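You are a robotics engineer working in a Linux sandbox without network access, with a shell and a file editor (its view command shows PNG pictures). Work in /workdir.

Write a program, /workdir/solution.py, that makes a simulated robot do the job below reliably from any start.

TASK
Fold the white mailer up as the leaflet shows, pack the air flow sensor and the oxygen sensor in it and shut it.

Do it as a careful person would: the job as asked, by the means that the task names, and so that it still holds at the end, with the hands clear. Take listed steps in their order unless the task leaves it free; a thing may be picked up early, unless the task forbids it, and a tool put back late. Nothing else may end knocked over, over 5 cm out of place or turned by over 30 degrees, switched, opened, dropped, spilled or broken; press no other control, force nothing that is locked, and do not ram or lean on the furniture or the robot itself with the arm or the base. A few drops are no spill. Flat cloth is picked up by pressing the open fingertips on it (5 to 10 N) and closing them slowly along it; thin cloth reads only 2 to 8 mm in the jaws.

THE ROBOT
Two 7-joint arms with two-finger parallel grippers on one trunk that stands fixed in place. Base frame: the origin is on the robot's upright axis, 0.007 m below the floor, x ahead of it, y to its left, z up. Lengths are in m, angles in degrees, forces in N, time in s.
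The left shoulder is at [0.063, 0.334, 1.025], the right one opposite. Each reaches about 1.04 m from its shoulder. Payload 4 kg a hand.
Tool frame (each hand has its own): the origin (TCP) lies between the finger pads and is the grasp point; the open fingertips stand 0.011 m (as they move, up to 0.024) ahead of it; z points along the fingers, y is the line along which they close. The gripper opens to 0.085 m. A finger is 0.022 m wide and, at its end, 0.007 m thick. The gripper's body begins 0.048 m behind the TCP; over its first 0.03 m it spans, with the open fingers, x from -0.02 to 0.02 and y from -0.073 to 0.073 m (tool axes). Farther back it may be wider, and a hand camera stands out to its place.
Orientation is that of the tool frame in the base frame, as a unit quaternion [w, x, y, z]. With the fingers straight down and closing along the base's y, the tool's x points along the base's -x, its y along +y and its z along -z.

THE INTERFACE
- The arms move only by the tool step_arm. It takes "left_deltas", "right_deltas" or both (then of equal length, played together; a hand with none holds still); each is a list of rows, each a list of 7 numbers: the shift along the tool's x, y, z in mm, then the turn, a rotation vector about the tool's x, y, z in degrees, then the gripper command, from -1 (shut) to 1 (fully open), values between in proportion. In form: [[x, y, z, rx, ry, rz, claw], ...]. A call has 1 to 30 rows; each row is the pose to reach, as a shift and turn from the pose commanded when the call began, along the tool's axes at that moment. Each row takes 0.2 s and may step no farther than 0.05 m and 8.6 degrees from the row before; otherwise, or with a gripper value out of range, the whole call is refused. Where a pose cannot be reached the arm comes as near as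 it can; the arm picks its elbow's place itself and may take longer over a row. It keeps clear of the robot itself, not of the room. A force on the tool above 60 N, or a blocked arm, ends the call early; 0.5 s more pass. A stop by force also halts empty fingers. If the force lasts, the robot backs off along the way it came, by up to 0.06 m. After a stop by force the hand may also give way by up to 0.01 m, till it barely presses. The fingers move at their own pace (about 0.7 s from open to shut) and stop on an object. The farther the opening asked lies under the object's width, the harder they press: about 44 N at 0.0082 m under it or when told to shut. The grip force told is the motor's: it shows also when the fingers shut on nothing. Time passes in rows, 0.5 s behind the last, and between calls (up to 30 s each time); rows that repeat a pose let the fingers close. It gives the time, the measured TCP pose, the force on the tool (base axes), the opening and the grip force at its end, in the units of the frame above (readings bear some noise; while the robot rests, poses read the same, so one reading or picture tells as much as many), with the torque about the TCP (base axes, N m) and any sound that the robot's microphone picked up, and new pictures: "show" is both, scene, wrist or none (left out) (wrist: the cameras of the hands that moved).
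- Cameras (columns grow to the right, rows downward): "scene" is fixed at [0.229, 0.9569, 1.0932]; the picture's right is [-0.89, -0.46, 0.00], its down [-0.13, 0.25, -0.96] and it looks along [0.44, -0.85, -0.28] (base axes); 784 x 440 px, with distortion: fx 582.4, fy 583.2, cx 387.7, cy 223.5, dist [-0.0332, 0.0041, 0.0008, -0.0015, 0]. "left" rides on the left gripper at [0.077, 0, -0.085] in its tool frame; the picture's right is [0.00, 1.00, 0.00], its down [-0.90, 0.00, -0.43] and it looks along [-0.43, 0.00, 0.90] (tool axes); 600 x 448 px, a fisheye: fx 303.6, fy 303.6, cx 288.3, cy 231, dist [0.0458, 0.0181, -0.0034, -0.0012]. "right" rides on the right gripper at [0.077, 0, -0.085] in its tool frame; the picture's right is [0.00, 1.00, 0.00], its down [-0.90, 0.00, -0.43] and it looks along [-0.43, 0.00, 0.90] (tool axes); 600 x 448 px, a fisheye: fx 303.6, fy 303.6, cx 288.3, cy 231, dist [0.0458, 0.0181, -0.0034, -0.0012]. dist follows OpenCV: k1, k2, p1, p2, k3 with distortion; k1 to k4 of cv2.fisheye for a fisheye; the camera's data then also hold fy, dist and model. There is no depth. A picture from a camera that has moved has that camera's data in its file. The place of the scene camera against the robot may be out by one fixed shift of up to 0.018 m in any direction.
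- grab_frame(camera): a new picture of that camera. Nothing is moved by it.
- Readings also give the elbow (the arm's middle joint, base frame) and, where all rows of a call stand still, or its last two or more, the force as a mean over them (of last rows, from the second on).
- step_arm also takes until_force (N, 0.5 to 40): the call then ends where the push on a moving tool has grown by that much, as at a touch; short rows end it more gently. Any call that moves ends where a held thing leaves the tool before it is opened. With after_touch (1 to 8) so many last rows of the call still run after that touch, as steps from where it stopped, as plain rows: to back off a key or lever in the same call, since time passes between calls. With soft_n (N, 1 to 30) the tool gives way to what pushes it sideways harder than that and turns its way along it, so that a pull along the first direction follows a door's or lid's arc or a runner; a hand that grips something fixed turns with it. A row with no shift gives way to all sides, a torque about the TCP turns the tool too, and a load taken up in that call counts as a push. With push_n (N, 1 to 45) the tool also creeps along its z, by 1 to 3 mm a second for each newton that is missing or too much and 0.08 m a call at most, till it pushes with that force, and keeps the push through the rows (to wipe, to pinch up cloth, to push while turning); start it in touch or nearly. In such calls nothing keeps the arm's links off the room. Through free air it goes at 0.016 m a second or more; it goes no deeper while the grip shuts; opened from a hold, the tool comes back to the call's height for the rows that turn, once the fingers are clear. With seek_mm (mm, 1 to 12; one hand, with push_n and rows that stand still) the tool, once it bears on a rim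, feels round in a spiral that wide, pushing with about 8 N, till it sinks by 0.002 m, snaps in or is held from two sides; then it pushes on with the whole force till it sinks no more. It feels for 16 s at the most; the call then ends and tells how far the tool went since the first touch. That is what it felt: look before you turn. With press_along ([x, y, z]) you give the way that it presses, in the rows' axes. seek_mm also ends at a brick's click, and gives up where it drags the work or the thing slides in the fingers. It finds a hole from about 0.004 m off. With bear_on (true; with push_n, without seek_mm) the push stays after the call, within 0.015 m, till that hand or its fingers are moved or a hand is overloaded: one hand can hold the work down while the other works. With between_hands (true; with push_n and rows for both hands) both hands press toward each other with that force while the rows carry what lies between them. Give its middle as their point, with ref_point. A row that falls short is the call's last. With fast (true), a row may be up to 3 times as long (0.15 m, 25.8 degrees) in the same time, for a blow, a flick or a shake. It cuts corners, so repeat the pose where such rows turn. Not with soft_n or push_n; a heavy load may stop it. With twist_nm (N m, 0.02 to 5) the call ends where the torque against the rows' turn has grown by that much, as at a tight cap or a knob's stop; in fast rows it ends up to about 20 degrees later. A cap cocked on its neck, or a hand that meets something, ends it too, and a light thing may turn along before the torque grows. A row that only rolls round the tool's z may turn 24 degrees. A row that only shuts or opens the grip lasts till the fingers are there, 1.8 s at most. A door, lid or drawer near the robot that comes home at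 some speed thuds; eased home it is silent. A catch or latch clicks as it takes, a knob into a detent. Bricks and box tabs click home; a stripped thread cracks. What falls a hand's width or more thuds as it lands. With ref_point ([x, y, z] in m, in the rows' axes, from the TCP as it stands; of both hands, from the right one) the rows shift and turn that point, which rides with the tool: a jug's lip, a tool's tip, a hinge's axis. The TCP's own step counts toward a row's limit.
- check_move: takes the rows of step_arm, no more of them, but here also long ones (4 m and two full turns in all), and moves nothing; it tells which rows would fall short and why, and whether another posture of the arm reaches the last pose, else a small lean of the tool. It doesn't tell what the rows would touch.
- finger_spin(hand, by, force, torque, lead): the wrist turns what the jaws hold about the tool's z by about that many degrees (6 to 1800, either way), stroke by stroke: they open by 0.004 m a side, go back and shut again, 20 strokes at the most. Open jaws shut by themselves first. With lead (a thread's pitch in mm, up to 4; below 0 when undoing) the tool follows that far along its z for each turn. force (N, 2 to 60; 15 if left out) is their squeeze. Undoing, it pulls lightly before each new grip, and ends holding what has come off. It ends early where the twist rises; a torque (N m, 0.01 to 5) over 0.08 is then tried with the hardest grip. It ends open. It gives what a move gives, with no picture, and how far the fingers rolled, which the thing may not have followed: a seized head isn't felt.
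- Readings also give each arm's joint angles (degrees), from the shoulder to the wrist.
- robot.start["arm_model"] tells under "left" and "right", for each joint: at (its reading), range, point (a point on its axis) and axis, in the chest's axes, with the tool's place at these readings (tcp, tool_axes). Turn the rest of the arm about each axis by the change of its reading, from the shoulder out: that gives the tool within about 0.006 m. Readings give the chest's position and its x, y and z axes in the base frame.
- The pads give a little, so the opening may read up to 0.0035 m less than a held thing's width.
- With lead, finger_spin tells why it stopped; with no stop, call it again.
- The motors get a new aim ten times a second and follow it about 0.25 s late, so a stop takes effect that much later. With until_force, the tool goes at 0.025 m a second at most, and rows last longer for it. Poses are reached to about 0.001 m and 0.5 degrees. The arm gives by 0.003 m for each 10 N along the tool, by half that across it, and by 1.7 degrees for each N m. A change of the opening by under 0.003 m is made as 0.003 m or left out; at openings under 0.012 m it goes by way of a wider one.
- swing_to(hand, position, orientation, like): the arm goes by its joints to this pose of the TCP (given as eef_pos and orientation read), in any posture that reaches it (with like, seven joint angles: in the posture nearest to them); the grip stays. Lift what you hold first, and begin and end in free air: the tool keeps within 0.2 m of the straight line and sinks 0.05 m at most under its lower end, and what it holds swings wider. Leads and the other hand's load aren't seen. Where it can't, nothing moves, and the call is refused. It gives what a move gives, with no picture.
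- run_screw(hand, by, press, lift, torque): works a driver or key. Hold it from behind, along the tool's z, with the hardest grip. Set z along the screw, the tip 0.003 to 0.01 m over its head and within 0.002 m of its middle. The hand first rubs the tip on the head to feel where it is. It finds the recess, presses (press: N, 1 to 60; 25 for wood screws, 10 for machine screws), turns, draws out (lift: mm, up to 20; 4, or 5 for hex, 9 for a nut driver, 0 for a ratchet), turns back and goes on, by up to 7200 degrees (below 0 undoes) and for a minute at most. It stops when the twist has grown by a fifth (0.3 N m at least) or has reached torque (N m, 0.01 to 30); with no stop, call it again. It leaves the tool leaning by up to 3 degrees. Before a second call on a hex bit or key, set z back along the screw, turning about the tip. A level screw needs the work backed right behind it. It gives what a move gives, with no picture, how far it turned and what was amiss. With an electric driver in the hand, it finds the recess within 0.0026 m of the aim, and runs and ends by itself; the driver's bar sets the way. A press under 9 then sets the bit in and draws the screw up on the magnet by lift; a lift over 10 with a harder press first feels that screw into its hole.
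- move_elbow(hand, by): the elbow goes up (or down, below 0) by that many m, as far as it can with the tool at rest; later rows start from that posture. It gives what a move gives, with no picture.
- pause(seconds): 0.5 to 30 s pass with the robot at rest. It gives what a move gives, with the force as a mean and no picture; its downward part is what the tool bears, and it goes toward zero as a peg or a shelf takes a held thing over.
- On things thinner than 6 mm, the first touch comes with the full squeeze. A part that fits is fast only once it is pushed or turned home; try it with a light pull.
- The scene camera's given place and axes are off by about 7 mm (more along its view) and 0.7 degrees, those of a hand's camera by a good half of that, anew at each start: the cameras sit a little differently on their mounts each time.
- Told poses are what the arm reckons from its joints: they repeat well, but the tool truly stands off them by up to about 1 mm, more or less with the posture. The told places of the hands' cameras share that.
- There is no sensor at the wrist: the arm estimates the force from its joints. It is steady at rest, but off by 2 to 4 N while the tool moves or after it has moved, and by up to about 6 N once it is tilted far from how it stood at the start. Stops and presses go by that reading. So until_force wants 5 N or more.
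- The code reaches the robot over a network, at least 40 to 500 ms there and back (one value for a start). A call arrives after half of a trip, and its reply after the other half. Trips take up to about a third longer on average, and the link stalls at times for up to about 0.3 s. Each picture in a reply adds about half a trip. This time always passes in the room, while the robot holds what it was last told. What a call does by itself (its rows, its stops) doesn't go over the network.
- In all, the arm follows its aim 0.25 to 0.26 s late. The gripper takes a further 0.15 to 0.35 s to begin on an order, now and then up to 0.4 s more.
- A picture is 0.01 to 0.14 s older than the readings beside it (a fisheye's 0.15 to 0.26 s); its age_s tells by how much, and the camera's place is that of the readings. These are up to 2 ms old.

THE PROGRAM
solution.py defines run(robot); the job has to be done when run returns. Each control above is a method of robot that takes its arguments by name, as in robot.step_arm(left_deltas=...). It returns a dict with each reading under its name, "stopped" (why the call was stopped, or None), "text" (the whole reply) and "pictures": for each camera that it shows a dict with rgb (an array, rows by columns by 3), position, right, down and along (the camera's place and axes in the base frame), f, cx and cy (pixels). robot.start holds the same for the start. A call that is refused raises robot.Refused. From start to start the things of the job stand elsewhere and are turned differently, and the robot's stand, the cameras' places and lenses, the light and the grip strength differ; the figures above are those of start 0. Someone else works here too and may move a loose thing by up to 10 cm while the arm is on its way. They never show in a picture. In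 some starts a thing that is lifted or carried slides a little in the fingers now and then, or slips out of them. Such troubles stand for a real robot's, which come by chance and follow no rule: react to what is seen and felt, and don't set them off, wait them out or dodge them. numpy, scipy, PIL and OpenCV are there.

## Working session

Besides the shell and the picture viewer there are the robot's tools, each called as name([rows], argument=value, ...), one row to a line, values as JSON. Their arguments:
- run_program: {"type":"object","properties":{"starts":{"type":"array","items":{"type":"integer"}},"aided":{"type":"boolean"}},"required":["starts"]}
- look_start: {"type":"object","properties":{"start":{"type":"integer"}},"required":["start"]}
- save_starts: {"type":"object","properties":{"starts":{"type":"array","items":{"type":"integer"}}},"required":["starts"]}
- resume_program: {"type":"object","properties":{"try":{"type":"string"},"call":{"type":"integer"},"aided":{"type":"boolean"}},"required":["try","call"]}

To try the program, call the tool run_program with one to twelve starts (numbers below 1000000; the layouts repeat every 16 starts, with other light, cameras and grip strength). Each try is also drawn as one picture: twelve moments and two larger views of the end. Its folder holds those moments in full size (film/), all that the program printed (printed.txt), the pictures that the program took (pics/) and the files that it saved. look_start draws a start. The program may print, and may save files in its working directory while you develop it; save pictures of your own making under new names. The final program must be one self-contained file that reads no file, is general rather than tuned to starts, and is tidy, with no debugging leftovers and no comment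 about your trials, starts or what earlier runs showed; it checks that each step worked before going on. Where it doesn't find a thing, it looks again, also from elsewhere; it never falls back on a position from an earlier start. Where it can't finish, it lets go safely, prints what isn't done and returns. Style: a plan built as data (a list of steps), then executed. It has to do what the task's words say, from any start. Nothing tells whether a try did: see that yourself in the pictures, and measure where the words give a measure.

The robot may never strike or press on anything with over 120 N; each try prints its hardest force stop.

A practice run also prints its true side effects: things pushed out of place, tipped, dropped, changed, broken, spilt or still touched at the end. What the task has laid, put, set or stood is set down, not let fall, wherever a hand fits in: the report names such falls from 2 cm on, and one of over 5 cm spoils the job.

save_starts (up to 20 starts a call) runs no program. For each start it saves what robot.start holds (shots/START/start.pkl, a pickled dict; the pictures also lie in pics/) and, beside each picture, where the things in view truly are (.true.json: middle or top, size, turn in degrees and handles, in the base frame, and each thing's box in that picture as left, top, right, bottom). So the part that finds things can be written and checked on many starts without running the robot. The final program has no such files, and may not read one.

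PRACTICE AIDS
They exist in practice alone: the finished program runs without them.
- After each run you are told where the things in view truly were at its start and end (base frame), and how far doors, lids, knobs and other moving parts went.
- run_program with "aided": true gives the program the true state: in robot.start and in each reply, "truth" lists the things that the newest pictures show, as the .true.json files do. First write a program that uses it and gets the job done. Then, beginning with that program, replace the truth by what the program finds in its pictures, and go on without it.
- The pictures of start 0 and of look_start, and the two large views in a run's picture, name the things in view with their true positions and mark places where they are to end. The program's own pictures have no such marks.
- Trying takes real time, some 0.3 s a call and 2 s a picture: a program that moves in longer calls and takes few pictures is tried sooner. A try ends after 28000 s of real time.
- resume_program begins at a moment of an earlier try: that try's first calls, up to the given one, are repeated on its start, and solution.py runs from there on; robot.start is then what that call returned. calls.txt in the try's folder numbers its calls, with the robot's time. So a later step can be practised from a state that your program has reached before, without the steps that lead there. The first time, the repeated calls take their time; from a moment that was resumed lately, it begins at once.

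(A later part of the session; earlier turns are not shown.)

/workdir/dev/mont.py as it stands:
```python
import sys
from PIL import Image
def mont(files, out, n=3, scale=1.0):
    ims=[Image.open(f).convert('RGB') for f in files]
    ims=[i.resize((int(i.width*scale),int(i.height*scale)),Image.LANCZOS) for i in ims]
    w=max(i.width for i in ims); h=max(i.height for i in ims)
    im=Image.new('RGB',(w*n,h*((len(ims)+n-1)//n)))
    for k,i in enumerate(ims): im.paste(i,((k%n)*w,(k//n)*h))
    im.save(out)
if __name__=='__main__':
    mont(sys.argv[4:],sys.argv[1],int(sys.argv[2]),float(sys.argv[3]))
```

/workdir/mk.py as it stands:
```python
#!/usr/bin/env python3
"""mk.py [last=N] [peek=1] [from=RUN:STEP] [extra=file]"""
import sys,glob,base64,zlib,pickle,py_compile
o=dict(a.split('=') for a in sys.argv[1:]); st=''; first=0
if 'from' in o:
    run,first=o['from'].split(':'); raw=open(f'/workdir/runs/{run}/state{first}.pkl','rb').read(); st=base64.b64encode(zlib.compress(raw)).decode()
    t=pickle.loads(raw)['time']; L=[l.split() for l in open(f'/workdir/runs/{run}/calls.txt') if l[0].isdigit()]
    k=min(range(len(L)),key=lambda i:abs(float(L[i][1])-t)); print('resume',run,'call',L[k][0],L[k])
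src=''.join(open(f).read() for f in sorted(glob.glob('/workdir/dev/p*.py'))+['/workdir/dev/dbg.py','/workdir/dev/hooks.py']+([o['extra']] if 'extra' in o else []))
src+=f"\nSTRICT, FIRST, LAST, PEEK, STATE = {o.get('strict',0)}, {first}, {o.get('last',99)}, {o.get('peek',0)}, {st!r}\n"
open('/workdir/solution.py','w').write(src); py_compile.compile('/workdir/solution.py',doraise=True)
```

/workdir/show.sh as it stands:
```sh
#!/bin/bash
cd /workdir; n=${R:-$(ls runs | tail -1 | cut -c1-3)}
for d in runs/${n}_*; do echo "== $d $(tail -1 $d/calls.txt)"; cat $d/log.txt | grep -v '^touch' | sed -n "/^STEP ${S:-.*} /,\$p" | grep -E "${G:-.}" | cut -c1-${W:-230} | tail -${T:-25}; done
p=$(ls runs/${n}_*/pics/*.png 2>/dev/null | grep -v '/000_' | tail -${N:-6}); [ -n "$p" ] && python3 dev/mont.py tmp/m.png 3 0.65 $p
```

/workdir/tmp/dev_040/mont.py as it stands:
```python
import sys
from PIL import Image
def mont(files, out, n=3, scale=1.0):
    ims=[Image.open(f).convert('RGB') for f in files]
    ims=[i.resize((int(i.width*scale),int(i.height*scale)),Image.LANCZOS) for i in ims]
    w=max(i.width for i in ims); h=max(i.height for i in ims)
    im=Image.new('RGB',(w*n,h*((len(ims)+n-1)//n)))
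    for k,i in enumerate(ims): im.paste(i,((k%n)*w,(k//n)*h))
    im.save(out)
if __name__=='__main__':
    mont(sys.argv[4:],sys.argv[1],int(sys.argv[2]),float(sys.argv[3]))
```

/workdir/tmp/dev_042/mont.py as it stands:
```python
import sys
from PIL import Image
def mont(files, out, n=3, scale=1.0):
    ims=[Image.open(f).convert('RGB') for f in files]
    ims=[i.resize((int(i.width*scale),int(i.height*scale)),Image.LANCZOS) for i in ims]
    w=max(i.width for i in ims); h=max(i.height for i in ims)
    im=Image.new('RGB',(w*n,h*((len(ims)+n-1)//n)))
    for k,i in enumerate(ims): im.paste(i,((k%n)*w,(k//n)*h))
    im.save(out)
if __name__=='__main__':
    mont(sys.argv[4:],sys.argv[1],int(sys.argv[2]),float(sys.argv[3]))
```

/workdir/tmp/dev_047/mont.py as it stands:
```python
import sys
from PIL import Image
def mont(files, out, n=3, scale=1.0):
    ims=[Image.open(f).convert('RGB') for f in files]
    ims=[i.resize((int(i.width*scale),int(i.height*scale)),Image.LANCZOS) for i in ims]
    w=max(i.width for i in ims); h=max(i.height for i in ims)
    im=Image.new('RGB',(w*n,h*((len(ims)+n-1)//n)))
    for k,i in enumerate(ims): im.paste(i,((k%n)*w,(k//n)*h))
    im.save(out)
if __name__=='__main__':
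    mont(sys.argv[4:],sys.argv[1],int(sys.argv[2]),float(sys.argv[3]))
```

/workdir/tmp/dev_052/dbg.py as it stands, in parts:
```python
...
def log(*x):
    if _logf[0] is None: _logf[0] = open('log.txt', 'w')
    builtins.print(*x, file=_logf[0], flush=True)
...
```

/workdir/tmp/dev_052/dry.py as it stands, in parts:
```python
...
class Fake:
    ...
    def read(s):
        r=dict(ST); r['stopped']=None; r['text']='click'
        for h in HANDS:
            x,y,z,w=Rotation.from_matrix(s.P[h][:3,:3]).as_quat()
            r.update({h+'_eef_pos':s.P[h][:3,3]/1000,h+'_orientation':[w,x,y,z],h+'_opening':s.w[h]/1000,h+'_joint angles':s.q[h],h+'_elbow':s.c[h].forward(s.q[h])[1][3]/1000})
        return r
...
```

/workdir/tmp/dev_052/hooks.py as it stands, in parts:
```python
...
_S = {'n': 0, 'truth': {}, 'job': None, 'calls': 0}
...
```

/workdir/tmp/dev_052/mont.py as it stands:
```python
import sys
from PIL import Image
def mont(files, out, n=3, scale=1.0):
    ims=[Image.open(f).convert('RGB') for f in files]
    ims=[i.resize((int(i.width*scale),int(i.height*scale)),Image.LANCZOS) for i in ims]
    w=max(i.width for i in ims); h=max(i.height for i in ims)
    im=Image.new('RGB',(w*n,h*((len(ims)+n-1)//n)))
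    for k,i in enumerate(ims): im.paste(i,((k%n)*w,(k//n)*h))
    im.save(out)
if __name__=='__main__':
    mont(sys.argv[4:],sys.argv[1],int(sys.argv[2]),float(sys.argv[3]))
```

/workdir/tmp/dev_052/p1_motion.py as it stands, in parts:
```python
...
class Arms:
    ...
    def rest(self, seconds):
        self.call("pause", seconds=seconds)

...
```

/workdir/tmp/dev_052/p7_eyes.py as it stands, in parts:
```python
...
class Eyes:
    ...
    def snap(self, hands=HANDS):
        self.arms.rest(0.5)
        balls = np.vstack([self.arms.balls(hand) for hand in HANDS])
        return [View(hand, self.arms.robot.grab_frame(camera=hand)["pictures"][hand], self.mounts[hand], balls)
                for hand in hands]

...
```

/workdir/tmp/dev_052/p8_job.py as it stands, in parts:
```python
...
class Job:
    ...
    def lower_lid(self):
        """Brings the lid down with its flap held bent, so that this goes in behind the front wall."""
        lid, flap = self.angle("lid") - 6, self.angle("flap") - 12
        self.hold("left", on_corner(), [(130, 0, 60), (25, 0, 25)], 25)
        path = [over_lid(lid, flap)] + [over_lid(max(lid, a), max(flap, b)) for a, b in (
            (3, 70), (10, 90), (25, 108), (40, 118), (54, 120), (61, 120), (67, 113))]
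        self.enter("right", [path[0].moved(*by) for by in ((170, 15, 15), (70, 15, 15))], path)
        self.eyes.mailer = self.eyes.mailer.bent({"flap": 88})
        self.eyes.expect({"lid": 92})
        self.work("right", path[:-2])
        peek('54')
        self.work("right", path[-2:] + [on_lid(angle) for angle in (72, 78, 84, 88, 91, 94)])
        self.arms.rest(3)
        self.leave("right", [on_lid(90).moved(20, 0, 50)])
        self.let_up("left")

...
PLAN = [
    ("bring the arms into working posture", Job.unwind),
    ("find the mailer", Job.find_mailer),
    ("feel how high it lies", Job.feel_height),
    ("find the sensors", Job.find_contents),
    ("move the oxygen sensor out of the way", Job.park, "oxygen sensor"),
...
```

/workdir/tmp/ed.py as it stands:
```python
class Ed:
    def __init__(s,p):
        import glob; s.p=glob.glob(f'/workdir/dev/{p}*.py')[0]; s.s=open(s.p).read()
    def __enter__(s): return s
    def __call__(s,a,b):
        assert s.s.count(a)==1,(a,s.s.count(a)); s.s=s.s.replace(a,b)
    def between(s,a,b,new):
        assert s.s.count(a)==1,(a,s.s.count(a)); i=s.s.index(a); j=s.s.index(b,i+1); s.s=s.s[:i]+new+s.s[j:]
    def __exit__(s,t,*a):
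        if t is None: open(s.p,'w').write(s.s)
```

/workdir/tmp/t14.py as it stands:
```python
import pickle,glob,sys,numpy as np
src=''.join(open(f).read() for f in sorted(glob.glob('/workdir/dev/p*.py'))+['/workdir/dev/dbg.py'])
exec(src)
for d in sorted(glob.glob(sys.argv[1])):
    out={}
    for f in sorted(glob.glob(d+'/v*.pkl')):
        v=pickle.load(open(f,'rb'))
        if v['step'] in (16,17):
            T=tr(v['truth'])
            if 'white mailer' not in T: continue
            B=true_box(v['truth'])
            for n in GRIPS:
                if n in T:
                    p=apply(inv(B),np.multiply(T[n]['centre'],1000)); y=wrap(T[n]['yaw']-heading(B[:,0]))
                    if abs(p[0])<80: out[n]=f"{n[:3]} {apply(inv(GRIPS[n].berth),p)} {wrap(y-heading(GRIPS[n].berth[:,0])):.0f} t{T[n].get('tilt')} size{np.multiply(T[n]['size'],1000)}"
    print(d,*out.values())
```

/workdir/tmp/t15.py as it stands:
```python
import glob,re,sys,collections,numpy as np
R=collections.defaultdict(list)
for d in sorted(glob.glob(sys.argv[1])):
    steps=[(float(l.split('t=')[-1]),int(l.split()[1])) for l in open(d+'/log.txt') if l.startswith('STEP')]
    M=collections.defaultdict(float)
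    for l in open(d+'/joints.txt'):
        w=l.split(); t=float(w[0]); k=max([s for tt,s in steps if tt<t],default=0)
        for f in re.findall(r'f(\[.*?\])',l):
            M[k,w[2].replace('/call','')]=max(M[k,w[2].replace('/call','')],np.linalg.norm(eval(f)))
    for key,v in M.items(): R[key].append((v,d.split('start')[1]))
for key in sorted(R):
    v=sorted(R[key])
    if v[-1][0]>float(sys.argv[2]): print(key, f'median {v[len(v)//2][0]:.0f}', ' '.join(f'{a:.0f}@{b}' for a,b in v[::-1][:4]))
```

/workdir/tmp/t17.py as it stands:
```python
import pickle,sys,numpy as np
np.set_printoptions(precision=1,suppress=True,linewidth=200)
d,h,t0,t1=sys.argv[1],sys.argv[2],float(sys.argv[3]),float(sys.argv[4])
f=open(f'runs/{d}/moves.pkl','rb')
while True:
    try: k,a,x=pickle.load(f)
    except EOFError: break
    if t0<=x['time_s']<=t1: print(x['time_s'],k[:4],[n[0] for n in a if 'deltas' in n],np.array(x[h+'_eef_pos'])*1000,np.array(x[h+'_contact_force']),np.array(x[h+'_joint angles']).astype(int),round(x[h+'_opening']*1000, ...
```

```bash
cd /workdir; for s in 41 42 46 28 44; do grep -B3 -A3 'TROUBLE the fingers \(landed\|missed\)' runs/052_start$s/log.txt | cut -c1-200; echo; done; grep 'STEP 13' -A22 runs/052_start28/log.txt | cut -c1-200; python3 tmp/t14.py 'runs/052*'; python3 tmp/t15.py 'runs/052*' 40
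```

```text
grip 17.6
STEP 5 move the air flow sensor out of the way t=55.1
  sensors #6 air [ 765. -347.] -22 err [0.  0.  2.5] -0
  peek TROUBLE the fingers landed on the air flow sensor #7 t=65.8 L[ 0.2  1.6 -0.8] R[2.2 1.1 4.3] box [603.8 -86.  744. ] -96.0 t0 
  look 0.98 #8 box [602.9 -87.6 745. ] -95.8 err [-1.  -1.6  1. ] 0.2 
  sensors #9 air [ 688.5 -358.5] -26 err [-1.1 -1.1  2.5] -2
  sensors #10 air [ 690. -358.] -24 err [0.  0.  2.5] -0

grip 17.8
STEP 5 move the air flow sensor out of the way t=71.3
  sensors #6 air [ 700. -385.] -119 err [1.8 1.  1. ] 0
  peek TROUBLE the fingers landed on the air flow sensor #7 t=81.8 L[-0.8 -1.4  0.9] R[0.8 1.4 0.6] box [ 700.1 -111.   749. ] 112.4 t0 
  look 0.98 #8 box [ 699.9 -111.   748.5] 112.5 err [-0.1  0.1 -0.5] 0.1 
  sensors #9 air [ 671.5 -336.5] -123 err [1.5 0.4 1. ] -2
  sensors #10 air [ 671.5 -337. ] -120 err [2.  0.6 1. ] 1

grip 18.1
STEP 5 move the air flow sensor out of the way t=64.5
  sensors #6 air [ 738.5 -380. ] 105 err [-1.5  2.   0.7] 0
  peek TROUBLE the fingers landed on the air flow sensor #7 t=73.8 L[-0.8 -0.3 -0.7] R[1.5 0.4 3.3] box [ 642.4 -180.6  734. ] 31.5 t0 
  look 0.97 #8 box [ 640.4 -182.8  733.2] 31.3 err [-2.  -2.2 -0.8] -0.1 
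  sensors #9 air [ 785.  -403.5] 107 err [-4.3  1.3  0.7] -2
  sensors #10 air [ 786.5 -395. ] 108 err [ 3.3 -2.7  0.7] 0

grip 17.7
STEP 5 move the air flow sensor out of the way t=77.4
  sensors #6 air [ 766.5 -410. ] -72 err [-2.1  0.1  1.3] -1
  peek TROUBLE the fingers landed on the air flow sensor #7 t=91.1 L[ 0.3 -0.2  0.1] R[ 0.6  1.3 -0.8] box [633.1  42.9 744. ] 144.4 t0 
  look 0.98 #8 box [634.3  41.3 742.8] 144.3 err [ 1.1 -1.7 -1.2] -0.1 
  sensors #9 air [ 708.5 -381.5] -74 err [-2.1 -2.   1.3] -3
  sensors #10 air [ 715.  -386.5] -72 err [4.6 2.7 1.3] -1

STEP 4 move the oxygen sensor out of the way t=48.8
  sensors #5 oxy [492.  348.5] -9 err [1.9 0.8 0.5] 0
grip 0.0
  peek TROUBLE the fingers missed the oxygen sensor #6 t=63.1 L[-1.   1.3 -0.3] R[ 0.2  1.8 -0.2] box [632.7  43.2 744. ] 144.4 t0 
  look 0.98 #7 box [633.9  41.1 744. ] 144.4 err [ 1.2 -2.2  0. ] 0.1 
  sensors #8 oxy [561.5 298.5] -9 err [-3.7  0.9  0.5] 0
  sensors #9 oxy [568.5 296.5] -9 err [3.5 0.1 0.5] 0

STEP 13 roll the left side over its ears t=517.3
  peek drawn #30 t=529.8 L[ 0.   0.9 11.3] R[ 0.6  2.1 -0.2] box [553.3   0.7 743.8] -90.3 t0 F=92 eLF=84 eRF=88 eLB=90 eRB=85 lid=1 wR=-1
  look 0.92 #31 box [552.4   1.5 742.8] -90.3 err [-0.2  0.1 -0.9] 0.1 F=91 B=87 eLF=85(+1) eLB=89 eRF=90 eRB=91
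  look 0.92 #32 box [552.3   1.9 742.8] -90.2 err [-0.6  0.4 -1.1] 0.2 F=80? B=78? eLF=85(+2) eLB=90(+1) eRF=90(+3) eRB=87(+3)
  peek drawn #32 t=565.3 L[-2.2 -0.7 10.6] R[ 2.7  2.9 -1.2] box [552.8   1.5 743.7] -90.4 t0 F=88 B=90 eLF=81 eRF=88 eLB=93 eRB=85 lid=1 wR=-1
  look 0.90 #33 box [553.2   2.1 742.8] -90.4 err [-0.1 -0.1 -1. ] -0.0 F=87 B=90 eLF=81(+1) eLB=89 eRF=91 eRB=90
  peek bent #33 t=588.3 L[ 0.5 -1.2 -0.1] R[-1.4  1.6  0.2] box [551.3   1.2 743.9] -89.0 t0 F=88 B=90 eLF=152 eRF=91 eLB=89 eRB=91 Ro=1 wL=1 wR=-1
  look 0.88 #34 box [552.7   2.2 742.8] -90.5 err [-0.5 -0.1 -0.8] -0.1 F=87 B=90 eLF=92(+1) eLB=89 eRF=92(+2) eRB=91(+1)
  peek TROUBLE the mailer has shifted in the fingers #36 t=611.1 L[-0.3 -2.6  1.4] R[2.3 2.3 9.6] box [516.2  17.2 744.2] -68.4 t1 F=93 B=76 eRF=68 eLB=89 eRB=81 Ro=1 wL=-1 wR=-1
  look 0.14/0.60/0.55/0.56/0.81 #37 box [517.   28.9 742.8] -66.7 err [-0.1  0.7 -1.2] 0.3 F=80? B=75? eLF=92(+1) eLB=90(+1) eRF=73(+2) eRB=86?
  look 0.92 #38 box [554.1   0.2 742.8] -89.7 err [-0.4  0.5 -1. ] 0.1 F=79? B=75? eLF=92(+2) eLB=90(+1) eRF=73(+2) eRB=86(+2)
  peek drawn #38 t=664.0 L[-2.9  0.1 12.8] R[ 2.5  1.9 -0.5] box [554.6  -0.3 743.6] -89.8 t0 F=92 B=92 eLF=86 eRF=71 eLB=94 eRB=85 Lo=1 wL=-1 wR=-1
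  look 0.89 #39 box [554.2   1.1 742.8] -89.9 err [-0.4  0.  -0.9] 0.0 F=92 B=92 eLF=88(+1) eLB=89 eRF=90 eRB=90 Rt=3(+2)
  look 0.93 #40 box [553.8   1.3 742.8] -89.8 err [-0.2  0.3 -1. ] 0.2 F=80? B=78? eLF=88(+2) eLB=90 eRF=90(+3) eRB=87(+2)
  peek drawn #40 t=708.8 L[-1.3 -1.  11.6] R[-0.7  1.7 -0.2] box [554.2   1.  743.6] -90.0 t0 F=89 B=90 eLF=84 eRF=88 eLB=93 eRB=85 Ro=1 wL=-1 wR=-1
  look 0.91 #41 box [554.6   1.7 742.8] -90.1 err [-0.5  0.2 -0.9] 0.0 F=88 B=90 eLF=85(+1) eLB=89 eRF=90 eRB=90 Rt=4(+3)
  glance 0.73 #42 box [555.1   4.6 742.8] -90.4 err [ 0.4  2.6 -2. ] -0.4 F=89 B=91(+1) tuck=4? eLF=86(+2) eLB=90? Lo=94(+59) Lt=8 Li=7 eRF=91 eRB=90 Rt=5(+4)
    step_arm 765.0 stopped in row 1 (left hand): the held thing left the tool; the commanded pose is now the measured one
    step_arm 777.0 heard: click | stopped in row 1 (left hand): the held thing left the tool; the commanded pose is now the measured one
  look 0.87 #43 box [553.5   2.  742.8] -89.9 err [-1.2  0.3 -0.9] 0.3 F=90? B=90? lid=-3? eLF=90 eLB=90 Lo=90 Lt=90(+4) Li=90(-4) eRF=91(+3) eRB=88(+3) Rt=3(+2)
STEP 14 roll the right side over its ears t=799.1
  glance 0.55 #44 box [554.7   1.8 742.8] -89.3 err [-0.4  0.4 -2.6] 0.5 F=90(+1) B=90(+1) tuck=4? eLF=90 eLB=90 Lo=90 Lt=90(+4) Li=90(-4) eRF=91(+3) eRB=95? Ro=39(+5) Rt=3(-5) Ri=9(+2)
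    step_arm 856.5 stopped in row 1 (right hand): the held thing left the tool; the commanded pose is now the measured one
runs/052_start28 oxy [-2.7 -0.5 -0.3] 1 t0 size[96. 25. 22.] air [ 2.9  0.8 -2.3] -0 t2 size[92. 48. 19.]
runs/052_start40 oxy [-3.2 -0.3  1.6] 0 t90 size[96. 25. 22.] air [ 0.1  0.5 -1.4] 0 t2 size[92. 48. 19.]
runs/052_start41 oxy [-1.7 -0.1  0.4] 1 t0 size[96. 25. 22.] air [ 4.7 -1.2 -1.6] 1 t2 size[92. 48. 19.]
runs/052_start42 oxy [-0.1 -1.  -0.4] 1 t0 size[96. 25. 22.] air [ 1.8 -0.1 -1.4] 0 t2 size[92. 48. 19.]
runs/052_start43 oxy [-3.5  0.7 -0.4] 3 t0 size[96. 25. 22.] air [ 0.7 -3.  -2.4] 1 t2 size[92. 48. 19.]
runs/052_start44 oxy [-3.   1.4 -0.4] 2 t0 size[96. 25. 22.] air [ 4.  -0.5 -2.4] -0 t2 size[92. 48. 19.]
runs/052_start45 oxy [-4.   0.6  0.5] 0 t0 size[96. 25. 22.] air [ 2.4 -0.6 -1.5] 0 t2 size[92. 48. 19.]
runs/052_start46 oxy [-2.4  0.2  0.6] 0 t0 size[96. 25. 22.] air [ 1.4 -1.  -1.4] -1 t2 size[92. 48. 19.]
runs/052_start47 oxy [-2.8  0.3  0.6] 2 t0 size[96. 25. 22.] air [ 1.4 -0.1 -1.4] 0 t2 size[92. 48. 19.]
runs/052_start48 oxy [ 0.5 -0.9 -0.4] -0 t0 size[96. 25. 22.] air [ 1.5  1.4 -2.4] 1 t2 size[92. 48. 19.]
runs/052_start49 oxy [-2.5 -0.  -0.3] 1 t0 size[96. 25. 22.] air [ 2.5  0.1 -1.3] -0 t2 size[92. 48. 19.]
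runs/052_start50 oxy [-3.3 -0.2  0.6] 0 t0 size[96. 25. 22.] air [ 0.8 -0.4 -1.4] 0 t2 size[92. 48. 19.]
```

```bash
cd /workdir; grep -h glance runs/052*/log.txt | sed -E 's/box \[[^]]*\] [^ ]* //; s/ (e[LR][FB]|tuck|wL|wR|lid|[LR][ti])=[^ ]*//g'; python3 tmp/t17.py 052_start28 right 590 615; cat > tmp/t21.py <<'E'
import glob,re,numpy as np
for f in sorted(glob.glob('runs/04[2-9]*/log.txt')+glob.glob('runs/05*/log.txt')):
    L=open(f).read().split('\n')
    for i,l in enumerate(L):
        if 'TROUBLE the fingers landed' in l or 'TROUBLE the fingers missed' in l:
            n='air' if 'air' in l else 'oxy'
            g=lambda s:(m:=re.search(n+r' \[ *([-\d.]+) +([-\d.]+) *\] (-?\d+)',s)) and np.array(m.groups(),float)
            a=next(x for x in map(g,L[i::-1]) if x is not None); b=next((x for x in map(g,L[i:]) if x is not None),None)
            if b is None: continue
            z=((b[0]-a[0])+1j*(b[1]-a[1]))*np.exp(-1j*np.radians(a[2])); print(f,l[15:45],np.round(z),b[2]-a[2])
E
python3 tmp/t21.py; python3 tmp/t17.py 052_start42 right 72 84
```

```text
  glance 0.73 #42 err [ 0.4  2.6 -2. ] -0.4 F=89 B=91(+1) Lo=94(+59)
  glance 0.55 #44 err [-0.4  0.4 -2.6] 0.5 F=90(+1) B=90(+1) Lo=90 Ro=39(+5)
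  glance 0.67 #30 err [ 0.9 -0.5 -0.9] 0.1 F=87 B=91 Lo=38(+2)
  glance 0.48 #32 err [-1.5 -0.6 -1.3] 1.0 F=90(+2) B=90 Lo=90 Ro=38(+3)
  glance 0.82 #41 err [0.6 0.  0.3] 0.1 F=87 B=89 Lo=36
  glance 0.50 #43 err [-1.  -0.7 -1.4] 0.4 F=90(+2) B=90(+1) Lo=90 Ro=39(+4)
  glance 0.71 #32 err [ 1.8  1.2 -1.7] -0.1 F=90 B=92(+3) Lo=39(+4)
  glance 0.59 #34 err [ 1.2 -0.4 -2.2] 0.0 F=90 B=90 Lo=90 Ro=39(+4)
  glance 0.68 #27 err [ 0.2 -0.5 -1.6] -0.3 F=87 B=91(+2) Lo=38(+2)
  glance 0.52 #29 err [ 0.5  0.9 -3.9] 0.9 F=90(+2) B=90(+2) Lo=90 Ro=39(+4)
  glance 0.78 #35 err [ 0.4  0.3 -0.1] -0.1 F=88 B=88 Lo=37
  glance 0.56 #37 err [-0.3 -1.  -1.9] 0.1 F=90(+2) B=90(+2) Lo=90 Ro=39(+3)
  glance 0.78 #27 err [ 0.9  0.2 -0. ] 0.1 F=88 B=88 Lo=37
  glance 0.56 #29 err [-1.1 -0.  -0.1] 0.3 F=90(+2) B=90(+2) Lo=90 Ro=39(+3)
  glance 0.66 #34 err [ 0.8  0.4 -2.6] -0.5 F=90 B=90 Lo=39(+4)
  glance 0.63 #36 err [ 1.5 -1.2 -3.3] 0.2 F=90 B=90 Lo=90 Ro=39(+5)
  glance 0.70 #25 err [ 0.7 -0.5 -0.9] -0.1 F=89 B=90 Lo=37(+1)
  glance 0.51 #27 err [-0.5 -0.8 -1.7] 0.4 F=90(+1) B=90(+1) Lo=90 Ro=39(+3)
  glance 0.67 #28 err [ 0.9  1.5 -2.2] -0.4 F=90 B=92(+4) Lo=37(+2)
  glance 0.53 #30 err [ 0.6  4.  -3.3] 0.7 F=90 B=90(+2) Lo=90 Ro=38(+3)
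  glance 0.75 #27 err [ 0.5  0.6 -0.9] 0.1 F=90 B=86 Lo=36
  glance 0.54 #29 err [ 1.7 -0.2 -2.3] 0.4 F=90 B=90(+2) Lo=90 Ro=39(+4)
  glance 0.69 #27 err [ 0.6  1.9 -1.6] -0.2 F=89 B=89 Lo=93(+57)
  glance 0.54 #29 err [-0.6 -0.6 -1.4] 0.3 F=90(+1) B=90(+1) Lo=90 Ro=38(+3)
591.0 step ['l'] [551.4 -77.7 779.9] [ 0.   3.2 -0.2] [ -2  63 -60  90  69  62 100] 2.9 42.6 
593.1 step ['l'] [551.5 -77.7 779.9] [ 0.   3.5 -0.5] [ -2  63 -60  90  69  62 100] 2.9 42.7 
594.6 paus [] [551.4 -77.7 779.9] [-0.2  3.4 -0.6] [ -2  63 -60  90  69  62 100] 2.9 42.5 {'seconds': 0.5}
597.6 step ['r'] [550.  -84.3 796.1] [ 0.4  3.6 -0.3] [-11  62 -65  96  69  53 102] 3.2 43.0 
601.4 step ['l'] [550.3 -83.7 795.8] [ 0.2  3.6 -0.6] [-11  62 -65  96  69  53 102] 3.2 43.1 
602.9 step ['l'] [550.3 -83.7 795.7] [ 0.3  4.  -0.4] [-11  62 -65  96  69  53 102] 3.2 42.5 
604.3 step ['r'] [551.5 -76.4 786. ] [ 1.7  1.9 10. ] [ -2  62 -60  90  68  61 101] 2.9 42.2 
606.2 step ['l'] [551.5 -76.2 786. ] [2.8 2.4 9.4] [ -2  62 -60  90  68  62 101] 2.9 42.3 
607.6 paus [] [551.4 -76.2 786. ] [2.6 2.4 9.5] [ -2  62 -60  90  68  62 101] 2.9 42.6 {'seconds': 0.5}
611.1 paus [] [551.4 -76.2 786. ] [2.3 2.3 9.6] [ -2  62 -60  90  68  62 101] 2.9 42.4 {'seconds': 0.5}
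runs/044_start18/log.txt the fingers missed the oxygen  (3+53j) 0.0
runs/044_start20/log.txt the fingers landed on the air  -0j 0.0
runs/044_start20/log.txt the fingers landed on the air  -0j -1.0
runs/044_start20/log.txt the fingers landed on the air  -0j 1.0
runs/044_start25/log.txt the fingers missed the oxygen  (59-57j) -5.0
runs/047_start30/log.txt the fingers missed the air flo (18-56j) -5.0
runs/047_start35/log.txt the fingers missed the oxygen  (-4-65j) 0.0
runs/047_start37/log.txt the fingers landed on the oxyg (-43-31j) 0.0
runs/052_start28/log.txt the fingers landed on the air  (-45-46j) -2.0
runs/052_start41/log.txt the fingers landed on the air  (-67-39j) -4.0
runs/052_start42/log.txt the fingers landed on the air  (-29-48j) -4.0
runs/052_start44/log.txt the fingers missed the oxygen  (76-39j) 0.0
runs/052_start46/log.txt the fingers landed on the air  (-35-39j) 2.0
74.1 step ['r'] [ 688.  -407.2  873.2] [ 0.5  0.2 -1.9] [-21  55 -31  57  22  70  58] 85.1 0.0 
75.4 paus [] [ 688.  -406.9  873.1] [ 0.5  0.3 -1.9] [-21  55 -31  57  22  70  58] 85.1 0.1 {'seconds': 0.5}
78.3 step ['r'] [ 705.3 -374.3  808.4] [-0.5  0.6 -0.2] [-18  60 -30  57  24  65  54] 56.2 0.1 
80.5 step ['r'] [ 707.  -373.   785.9] [0.4 1.4 0.8] [-17  62 -29  57  24  63  53] 56.2 0.8 {'until_force': 8.0}
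81.8 paus [] [ 707.  -373.2  786. ] [0.8 1.4 0.6] [-17  62 -29  58  24  62  53] 56.2 0.0 {'seconds': 0.5}
```

```bash
cd /workdir; cat > tmp/e8.py <<'E'
exec(open('/workdir/tmp/ed.py').read())
with Ed('p1') as r:
    r('''        self.bearing.add(hand)
''','''        self.bearing.add(hand)
        self.rest(1)
''')
with Ed('p7') as r:
    r('distance > 7 or angle > 4','distance > 9 or angle > 5')
E
python3 tmp/e8.py; ls tmp | grep -i -E 'leaf|png' | head -30; ls runs/052_start40/pics | head -12
```

```text
all_left0.png
all_left1.png
all_right0.png
all_right1.png
all_scene0.png
all_scene1.png
leaf.png
m.png
m1.png
m2.png
000_left.json
000_left.png
000_right.json
000_right.png
000_scene.json
000_scene.png
007_left.json
007_left.png
008_right.json
008_right.png
011_left.json
011_left.png
```

View /workdir/runs/052_start43/film.png

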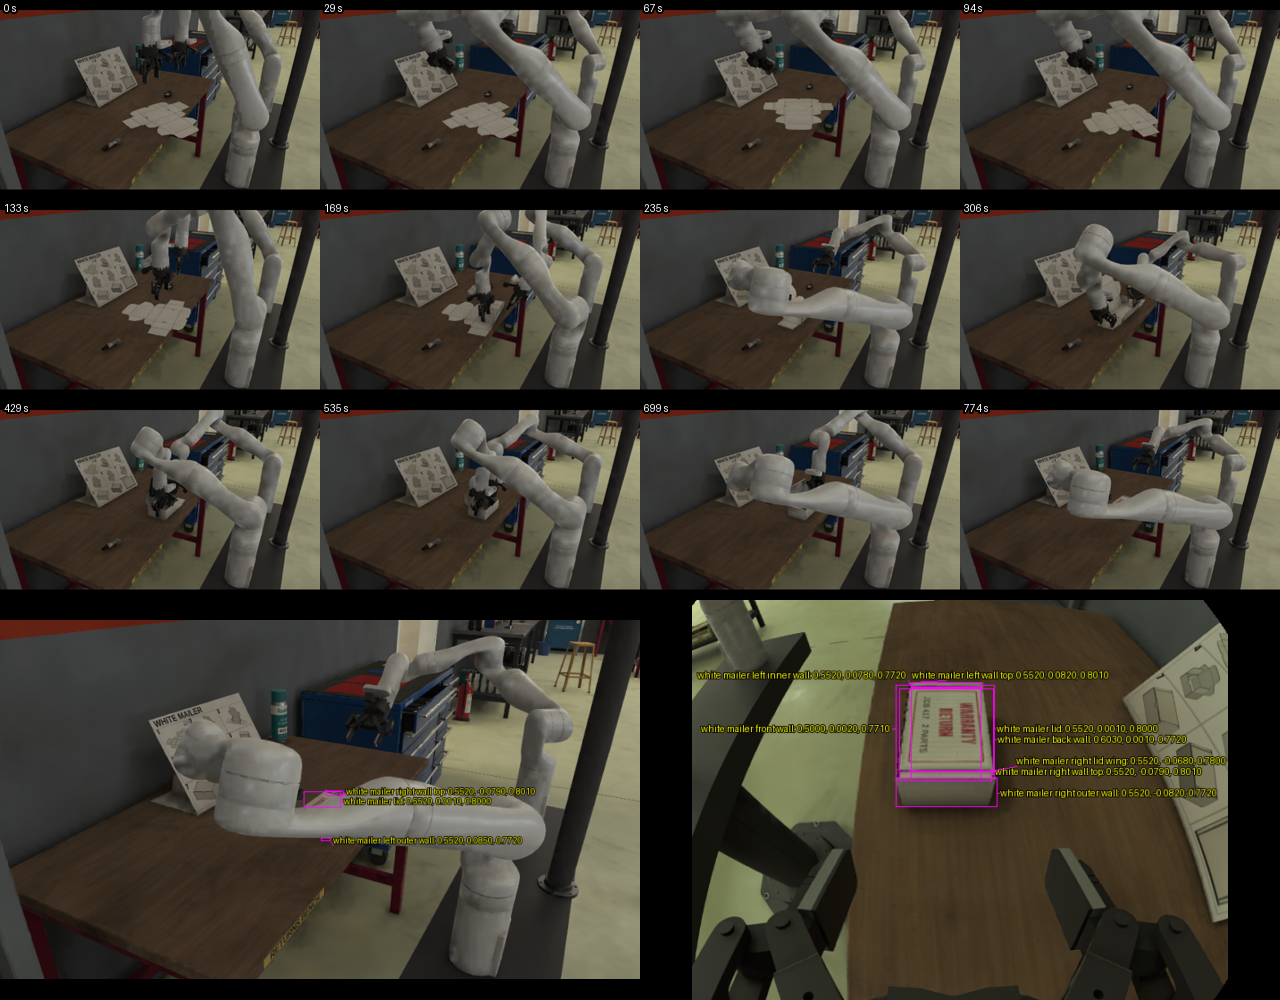

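View /workdir/tmp/leaf.png

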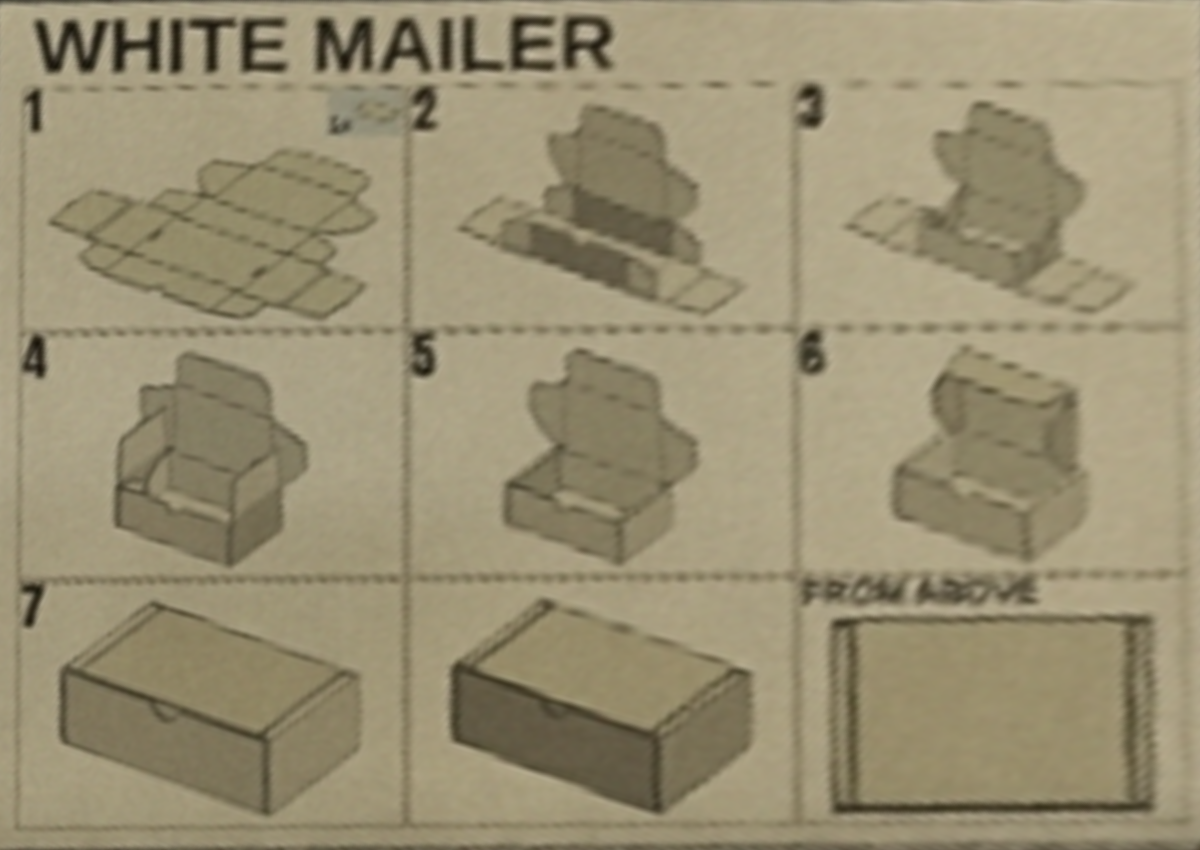

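```bash
cd /workdir; for s in 43 50; do grep 'STEP 15' -A40 runs/052_start$s/log.txt | sed -E 's/ (e[LR][FB]|[LR][oti])=[^ ]*//g' | cut -c1-200; done; cat tmp/t14.py
```

```text
STEP 15 pack the oxygen sensor t=556.0
  sensors #31 oxy [591.5 410. ] -107 err [ 1.8  1.  -0.4] -4
grip 17.9
  peek over #31 t=576.9 L[ 1.4 -0.2 -2.3] R[-2.7  0.1 -1.1] box [551.5   1.6 742.7] -89.6 t0 F=89 B=89
  peek laid #31 t=583.5 L[ 1.1  0.2 -0.6] R[-3.  -0.4 -1.7] box [551.5   1.6 742.7] -89.6 t0 F=89 B=89 wR=-1
  look 0.83 #32 box [550.9   1.9 742.1] -89.5 err [-0.5  0.2 -0.8] 0.1 F=90? B=90?
  packed 1624
STEP 16 pack the air flow sensor t=592.2
  sensors #33 air [ 690.  -346.5] 105 err [-0.7 -0.8  1.6] 1
grip 23.900000000000002
  peek over #33 t=611.0 L[ 1.2 -1.6 -3.6] R[-0.3  0.1  0.1] box [551.4   1.6 742.7] -89.5 t0 F=89 B=89 wR=-1
  peek laid #33 t=618.6 L[ 0.8 -1.9 -3.3] R[-0.9  0.5  0.3] box [551.4   1.7 742.7] -89.6 t0 F=89 B=89 wR=-1
  look 0.84 #34 box [551.    1.8 742.1] -89.6 err [-0.4  0.1 -0.8] 0.1 F=90? B=90?
  packed 4164
STEP 17 bend the tuck flap t=623.7
  look 0.85 #35 box [550.5   2.1 742.1] -89.7 err [ 0.1  0.9 -0.8] -0.0 F=90? B=90? tuck=61? wR=-3(-2)
STEP 18 fold the right wing in t=664.7
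  peek bent #35 t=685.7 L[2.5 0.7 1.1] R[-4.3 -1.1 -0.3] box [550.4   1.8 742.8] -89.2 t0 F=90 lid=-2 wR=164 tuck=60
  look 0.83 #36 box [550.    2.2 742.1] -89.8 err [-0.   0.5 -0.8] 0.2 F=90? B=90? tuck=61? wR=100(+2)
STEP 19 fold the left wing in t=696.5
  peek bent #36 t=717.5 L[ 2.8 -0.1 -1.6] R[-1.7 -2.6 -0.2] box [552.3   0.3 742.8] -90.8 t0 F=90 wL=162 tuck=60
  look 0.81 #37 box [552.    2.3 742.1] -89.9 err [ 0.   0.8 -0.8] 0.1 F=90? B=90? tuck=60? wL=98(+2) wR=100(+2)
STEP 20 shut the lid t=728.0
  peek 54 #37 t=745.5 L[-0.5  0.9 24. ] R[-5.2 -0.5  3.4] box [551.8   1.5 742.8] -90.1 t0 F=90 lid=49 wL=96 wR=98 tuck=116
  look 0.80 #38 box [551.9   2.2 742.1] -90.0 err [-0.1  0.9 -0.8] 0.0 F=90? B=90? lid=89? tuck=88? wL=98(+2) wR=100(+3)
ALL DONE 774.1
STEP 15 pack the oxygen sensor t=558.4
  sensors #31 oxy [506.5 388. ] -115 err [ 2.5 -0.5 -0.7] -0
grip 18.1
  peek over #31 t=579.5 L[ 1.4  0.2 -0.5] R[-0.2  1.2 -1.8] box [553.4   0.2 744.1] -89.6 t0 F=89 B=89 lid=1 wL=1
  peek laid #31 t=587.3 L[ 1.6 -0.8  1. ] R[-0.4  1.4 -1.6] box [553.4   0.3 744.1] -89.6 t0 F=89 B=89 lid=1 wL=1
  look 0.83 #32 box [553.    0.5 743.8] -89.4 err [-0.4  0.5 -0.1] 0.2 F=90? B=90?
  packed 1408
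STEP 16 pack the air flow sensor t=598.1
  sensors #33 air [ 541.5 -391.5] 141 err [-1.5 -0.6  1.3] -1
grip 24.400000000000002
  peek over #33 t=615.3 L[1.1 1.5 0.2] R[-0.5  1.   0.1] box [553.3   0.4 744.1] -89.5 t0 F=89 B=89 lid=1
  peek laid #33 t=622.4 L[1.  1.5 0.1] R[ 0.1  1.4 -0.2] box [553.3   0.4 744.1] -89.5 t0 F=89 B=89 lid=1 wL=1
  look 0.83 #34 box [553.    0.5 743.8] -89.5 err [-0.4  0.5 -0.1] 0.2 F=90? B=90?
  packed 4144
STEP 17 bend the tuck flap t=629.6
  look 0.86 #35 box [552.9   1.6 743.8] -89.5 err [-0.1  0.5 -0.1] -0.2 F=90? B=90? tuck=59?
STEP 18 fold the right wing in t=671.1
  peek bent #35 t=692.6 L[ 1.8  0.5 -0.3] R[-1.2 -0.6 -2.5] box [553.3   0.9 744. ] -89.1 t0 F=90 lid=-2 wR=164 tuck=58
  look 0.81 #36 box [552.9   0.6 743.8] -89.2 err [-0.1 -0.1 -0.1] 0.1 F=90? B=90? tuck=58? wR=100(+4)
STEP 19 fold the left wing in t=702.7
  peek bent #36 t=724.3 L[0.6 2.3 0.6] R[-0.3  0.   0.4] box [553.3   0.4 744. ] -89.5 t0 F=90 lid=-1 wL=164 tuck=58
  look 0.81 #37 box [553.    0.7 743.8] -89.3 err [-0.   0.4 -0.1] 0.0 F=90? B=90? tuck=58? wL=98(+3) wR=99(+4)
STEP 20 shut the lid t=735.3
  peek 54 #37 t=753.7 L[-0.7 -0.3 24.2] R[-3.5  2.9  0.9] box [553.2   0.4 744. ] -89.3 t0 F=90 lid=50 wL=96 wR=95 tuck=116
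  look 0.77 #38 box [553.2   1.3 743.8] -89.2 err [ 0.2  1.  -0.1] 0.1 F=90? B=90? lid=89? tuck=88? wL=98(+3) wR=99(+4)
ALL DONE 784.3
import pickle,glob,sys,numpy as np
src=''.join(open(f).read() for f in sorted(glob.glob('/workdir/dev/p*.py'))+['/workdir/dev/dbg.py'])
exec(src)
for d in sorted(glob.glob(sys.argv[1])):
    out={}
    for f in sorted(glob.glob(d+'/v*.pkl')):
        v=pickle.load(open(f,'rb'))
        if v['step'] in (16,17):
            T=tr(v['truth'])
            if 'white mailer' not in T: continue
            B=true_box(v['truth'])
            for n in GRIPS:
                if n in T:
                    p=apply(inv(B),np.multiply(T[n]['centre'],1000)); y=wrap(T[n]['yaw']-heading(B[:,0]))
                    if abs(p[0])<80: out[n]=f"{n[:3]} {apply(inv(GRIPS[n].berth),p)} {wrap(y-heading(GRIPS[n].berth[:,0])):.0f} t{T[n].get('tilt')} size{np.multiply(T[n]['size'],1000)}"
    print(d,*out.values())
```

```bash
cd /workdir; cat > tmp/x1.py <<'E'
def _hold(j):
    for k in range(4):
        j.eyes.snap(); log(j.arms.reading['time_s'], {n: t.get('now') for n,t in _S['truth'].items() if 'lid' in n or 'tuck' in n}); j.arms.rest(30)
PLAN.append(('wait', _hold))
E
./mk.py from=052_start43:20 extra=tmp/x1.py; python3 tmp/t17.py 052_start43 right 744 760;  python3 tmp/t17.py 052_start47 right 708 725; python3 tmp/t17.py 052_start50 right 752 770
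```

```text
resume 052_start43 call 390 ['390', '728.0', 's', 'pause']
745.5 step ['r'] [522.6 -30.8 863.1] [-5.2 -0.5  3.4] [-35  75 -67 114  34   1  79] 29.6 0.7 
748.7 step ['r'] [501.1 -26.7 819.4] [-4.8 -0.3  1.5] [-33  81 -68 106  25  18  71] 61.9 0.1 
752.2 paus [] [501.3 -26.5 819.6] [-4.2 -0.2  1. ] [-33  81 -68 106  25  18  70] 61.6 0.0 {'seconds': 3.0}
755.0 step ['r'] [ 554.8 -221.2  928.4] [-3.3 -0.5 -1. ] [-52  73 -80  89  19  56  76] 85.3 0.1 
756.4 step ['l'] [ 555.1 -221.   928.1] [-3.  -0.6 -0.9] [-52  73 -80  89  19  56  76] 85.3 0.0 
757.8 step ['l'] [ 555.1 -221.   928. ] [-2.8 -0.7 -1.3] [-52  73 -80  89  19  56  76] 85.3 0.1 
708.8 step ['r'] [526.  -38.2 851. ] [-5.1  0.4  8.4] [-36  78 -68 112  29   5  87] 30.0 0.9 
712.0 step ['r'] [505.3 -35.1 809. ] [-2.5 -2.1  9.4] [-34  82 -67 104  20  20  78] 62.0 0.8 
715.6 paus [] [505.2 -35.1 809. ] [-2.6 -2.1  9.3] [-34  82 -67 104  20  20  78] 62.0 0.7 {'seconds': 3.0}
718.3 step ['r'] [ 555.1 -223.2  914.8] [-0.5  0.1  3.7] [-51  72 -76  89  15  55  81] 85.3 0.0 
719.7 step ['l'] [ 555.5 -223.3  914.8] [-0.5  0.   3.7] [-51  72 -76  89  15  55  81] 85.3 0.0 
721.2 step ['l'] [ 555.6 -223.1  914.7] [-1.1  0.8  3.5] [-51  72 -76  89  15  55  81] 85.3 0.0 
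753.7 step ['r'] [524.1 -35.5 862.3] [-3.5  2.9  0.9] [-36  76 -68 113  23   4  91] 30.8 1.3 
756.9 step ['r'] [502.2 -32.5 820.9] [-0.8 -0.9  2. ] [-33  80 -66 105  15  20  81] 62.0 1.2 
760.5 paus [] [502.3 -32.5 820.6] [-0.7 -0.6  1.2] [-33  80 -66 105  15  20  81] 62.0 0.9 {'seconds': 3.0}
763.3 step ['r'] [ 555.3 -223.   926.2] [ 0.   0.6 -1.4] [-51  69 -73  88  10  55  84] 85.3 0.1 
764.7 step ['l'] [ 555.8 -223.2  926. ] [ 0.   0.6 -1.3] [-51  69 -73  88  10  55  84] 85.3 0.0 
766.8 step ['l'] [ 555.8 -223.4  926. ] [ 0.   0.3 -1.4] [-51  69 -73  88  10  55  84] 85.3 0.0 
```

```bash
cd /workdir; sed -i 's/(72, 78, 84, 88, 91, 94)/(72, 78, 84, 88, 92, 96)/' dev/p8_job.py; ./mk.py from=052_start43:20 extra=tmp/x1.py
```

```text
resume 052_start43 call 390 ['390', '728.0', 's', 'pause']
```

resume_program(try="052_start43", call=390, aided=true)

```text
start 43: the program ran to its end; ended at 906 s after 38 calls; force stops 0; side effects: none; picture: runs/053_start43/film.png
truly, at the start (base frame, m): white mailer middle [0.566, 0.042, 0.743], turned 68.0 degrees; air flow sensor middle [0.637, -0.221, 0.75], turned 104.0 degrees; white mailer inside top [0.562, 0.044, 0.744], turned 68.0 degrees; oxygen sensor middle [0.591, 0.412, 0.752], turned -102.0 degrees; white mailer left inner wall middle [0.498, -0.121, 0.743], turned to 0.0 degrees (shut 90.0, open 0.0); white mailer left wall top middle [0.51, -0.092, 0.743], turned to -0.0 degrees (shut 90.0, open 0.0); white mailer left outer wall middle [0.523, -0.062, 0.743], turned to -0.0 degrees (shut 90.0, open 0.0); white mailer left front ear middle [0.6, -0.083, 0.743], turned to -0.0 degrees (shut 90.0, open 0.0); white mailer left back ear middle [0.454, -0.022, 0.743], turned to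 0.0 degrees (shut 90.0, open 0.0); white mailer front wall middle [0.64, 0.012, 0.743], turned to 0.0 degrees (shut 90.0, open 0.0); white mailer right lid wing middle [0.454, 0.189, 0.743], turned to 0.0 degrees (shut 90.0, open 0.0); white mailer right back ear middle [0.532, 0.167, 0.743], turned to 0.0 degrees (shut 90.0, open 0.0); white mailer left lid wing middle [0.383, 0.017, 0.743], turned to 0.0 degrees (shut 90.0, open 0.0); white mailer back wall middle [0.491, 0.073, 0.743], turned to -0.0 degrees (shut 90.0, open 0.0); white mailer right inner wall middle [0.633, 0.205, 0.743], turned to -0.0 degrees (shut 90.0, open 0.0); white mailer right wall top middle [0.621, 0.176, 0.743], turned to -0.0 degrees (shut 90.0, open 0.0)
truly, at the end (base frame, m): white mailer left wall top middle [0.552, 0.082, 0.801], turned to 89.9 degrees (shut 90.0, open 0.0); white mailer right wall top middle [0.552, -0.079, 0.801], turned to 82.2 degrees (shut 90.0, open 0.0); white mailer left outer wall middle [0.552, 0.085, 0.772], turned to 89.5 degrees (shut 90.0, open 0.0); white mailer left inner wall middle [0.552, 0.078, 0.772], turned to 89.4 degrees (shut 90.0, open 0.0); white mailer right outer wall middle [0.552, -0.082, 0.772], turned to 89.6 degrees (shut 90.0, open 0.0); white mailer left lid wing middle [0.553, 0.071, 0.778], turned to 96.3 degrees (shut 90.0, open 0.0); white mailer right inner wall middle [0.552, -0.075, 0.773], turned to 97.0 degrees (shut 90.0, open 0.0); white mailer right lid wing middle [0.553, -0.068, 0.778], turned to 97.6 degrees (shut 90.0, open 0.0); white mailer lid middle [0.553, 0.001, 0.799], turned to 91.1 degrees (shut 90.0, open 0.0); white mailer back wall middle [0.603, 0.001, 0.772], turned to 90.7 degrees (shut 90.0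, open 0.0); white mailer front wall middle [0.5, 0.002, 0.771], turned to 89.4 degrees (shut 90.0, open 0.0)
truly, parts that move: white mailer left inner wall turns from 90 (shut) to 0 (open) degrees: 0 at the start, 0 to 105.6 on the way, 89.4 at the end; white mailer left wall top turns from 90 (shut) to 0 (open) degrees: -0 at the start, -0.2 to 99.6 on the way, 89.9 at the end; white mailer left outer wall turns from 90 (shut) to 0 (open) degrees: -0 at the start, -0 to 90.4 on the way, 89.5 at the end; white mailer left front ear turns from 90 (shut) to 0 (open) degrees: -0 at the start, -1.1 to 153.6 on the way, 89.4 at the end; white mailer left back ear turns from 90 (shut) to 0 (open) degrees: 0 at the start, -1.6 to 153.1 on the way, 89.4 at the end; white mailer front wall turns from 90 (shut) to 0 (open) degrees: 0 at the start, 0 to 134.8 on the way, 89.4 at the end; white mailer right lid wing turns from 90 (shut) to 0 (open) degrees: 0 at the start, -1.1 to 164.5 on the way, 97.6 at the end; white mailer right back ear turns from 90 (shut) to 0 (open) degrees: 0 at the start, -1.4 to 148.2 on the way, 89.5 at the end
```

```bash
cd /workdir; ./show.sh
```

```text
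== runs/053_start43 428 906.1 s pause
STEP 20 shut the lid t=728.0
  peek 54 #0 t=746.5 L[ 2.  -0.4 23.9] R[-5.1 -2.3  3.6] box [551.8   1.5 742.8] -90.1 t0 F=90 eLF=90 eLB=90 Lo=90 Lt=90 Li=89 Rt=82 Ri=97 lid=49 wL=96 wR=98 tuck=115
  look 0.71/0.69/0.64/0.64/0.57 #1 box [552.1   2.1 742.1] -90.0 err [ 0.1  0.9 -0.8] -0.0 F=90? B=90? lid=91? tuck=88? eLF=90 eLB=90 Lo=90 Lt=90 Li=90 wL=98(+2) eRF=90 eRB=90 Ro=90 Rt=90(+8) Ri=90(-7) wR=100(+2)
STEP 21 wait t=778.3
779.4 {'white mailer left lid wing': 96.3, 'white mailer right lid wing': 97.6}
811.3 {'white mailer left lid wing': 96.3, 'white mailer right lid wing': 97.6}
843.2 {'white mailer left lid wing': 96.3, 'white mailer right lid wing': 97.6}
875.2 {'white mailer left lid wing': 96.3, 'white mailer right lid wing': 97.6}
ALL DONE 906.1
```

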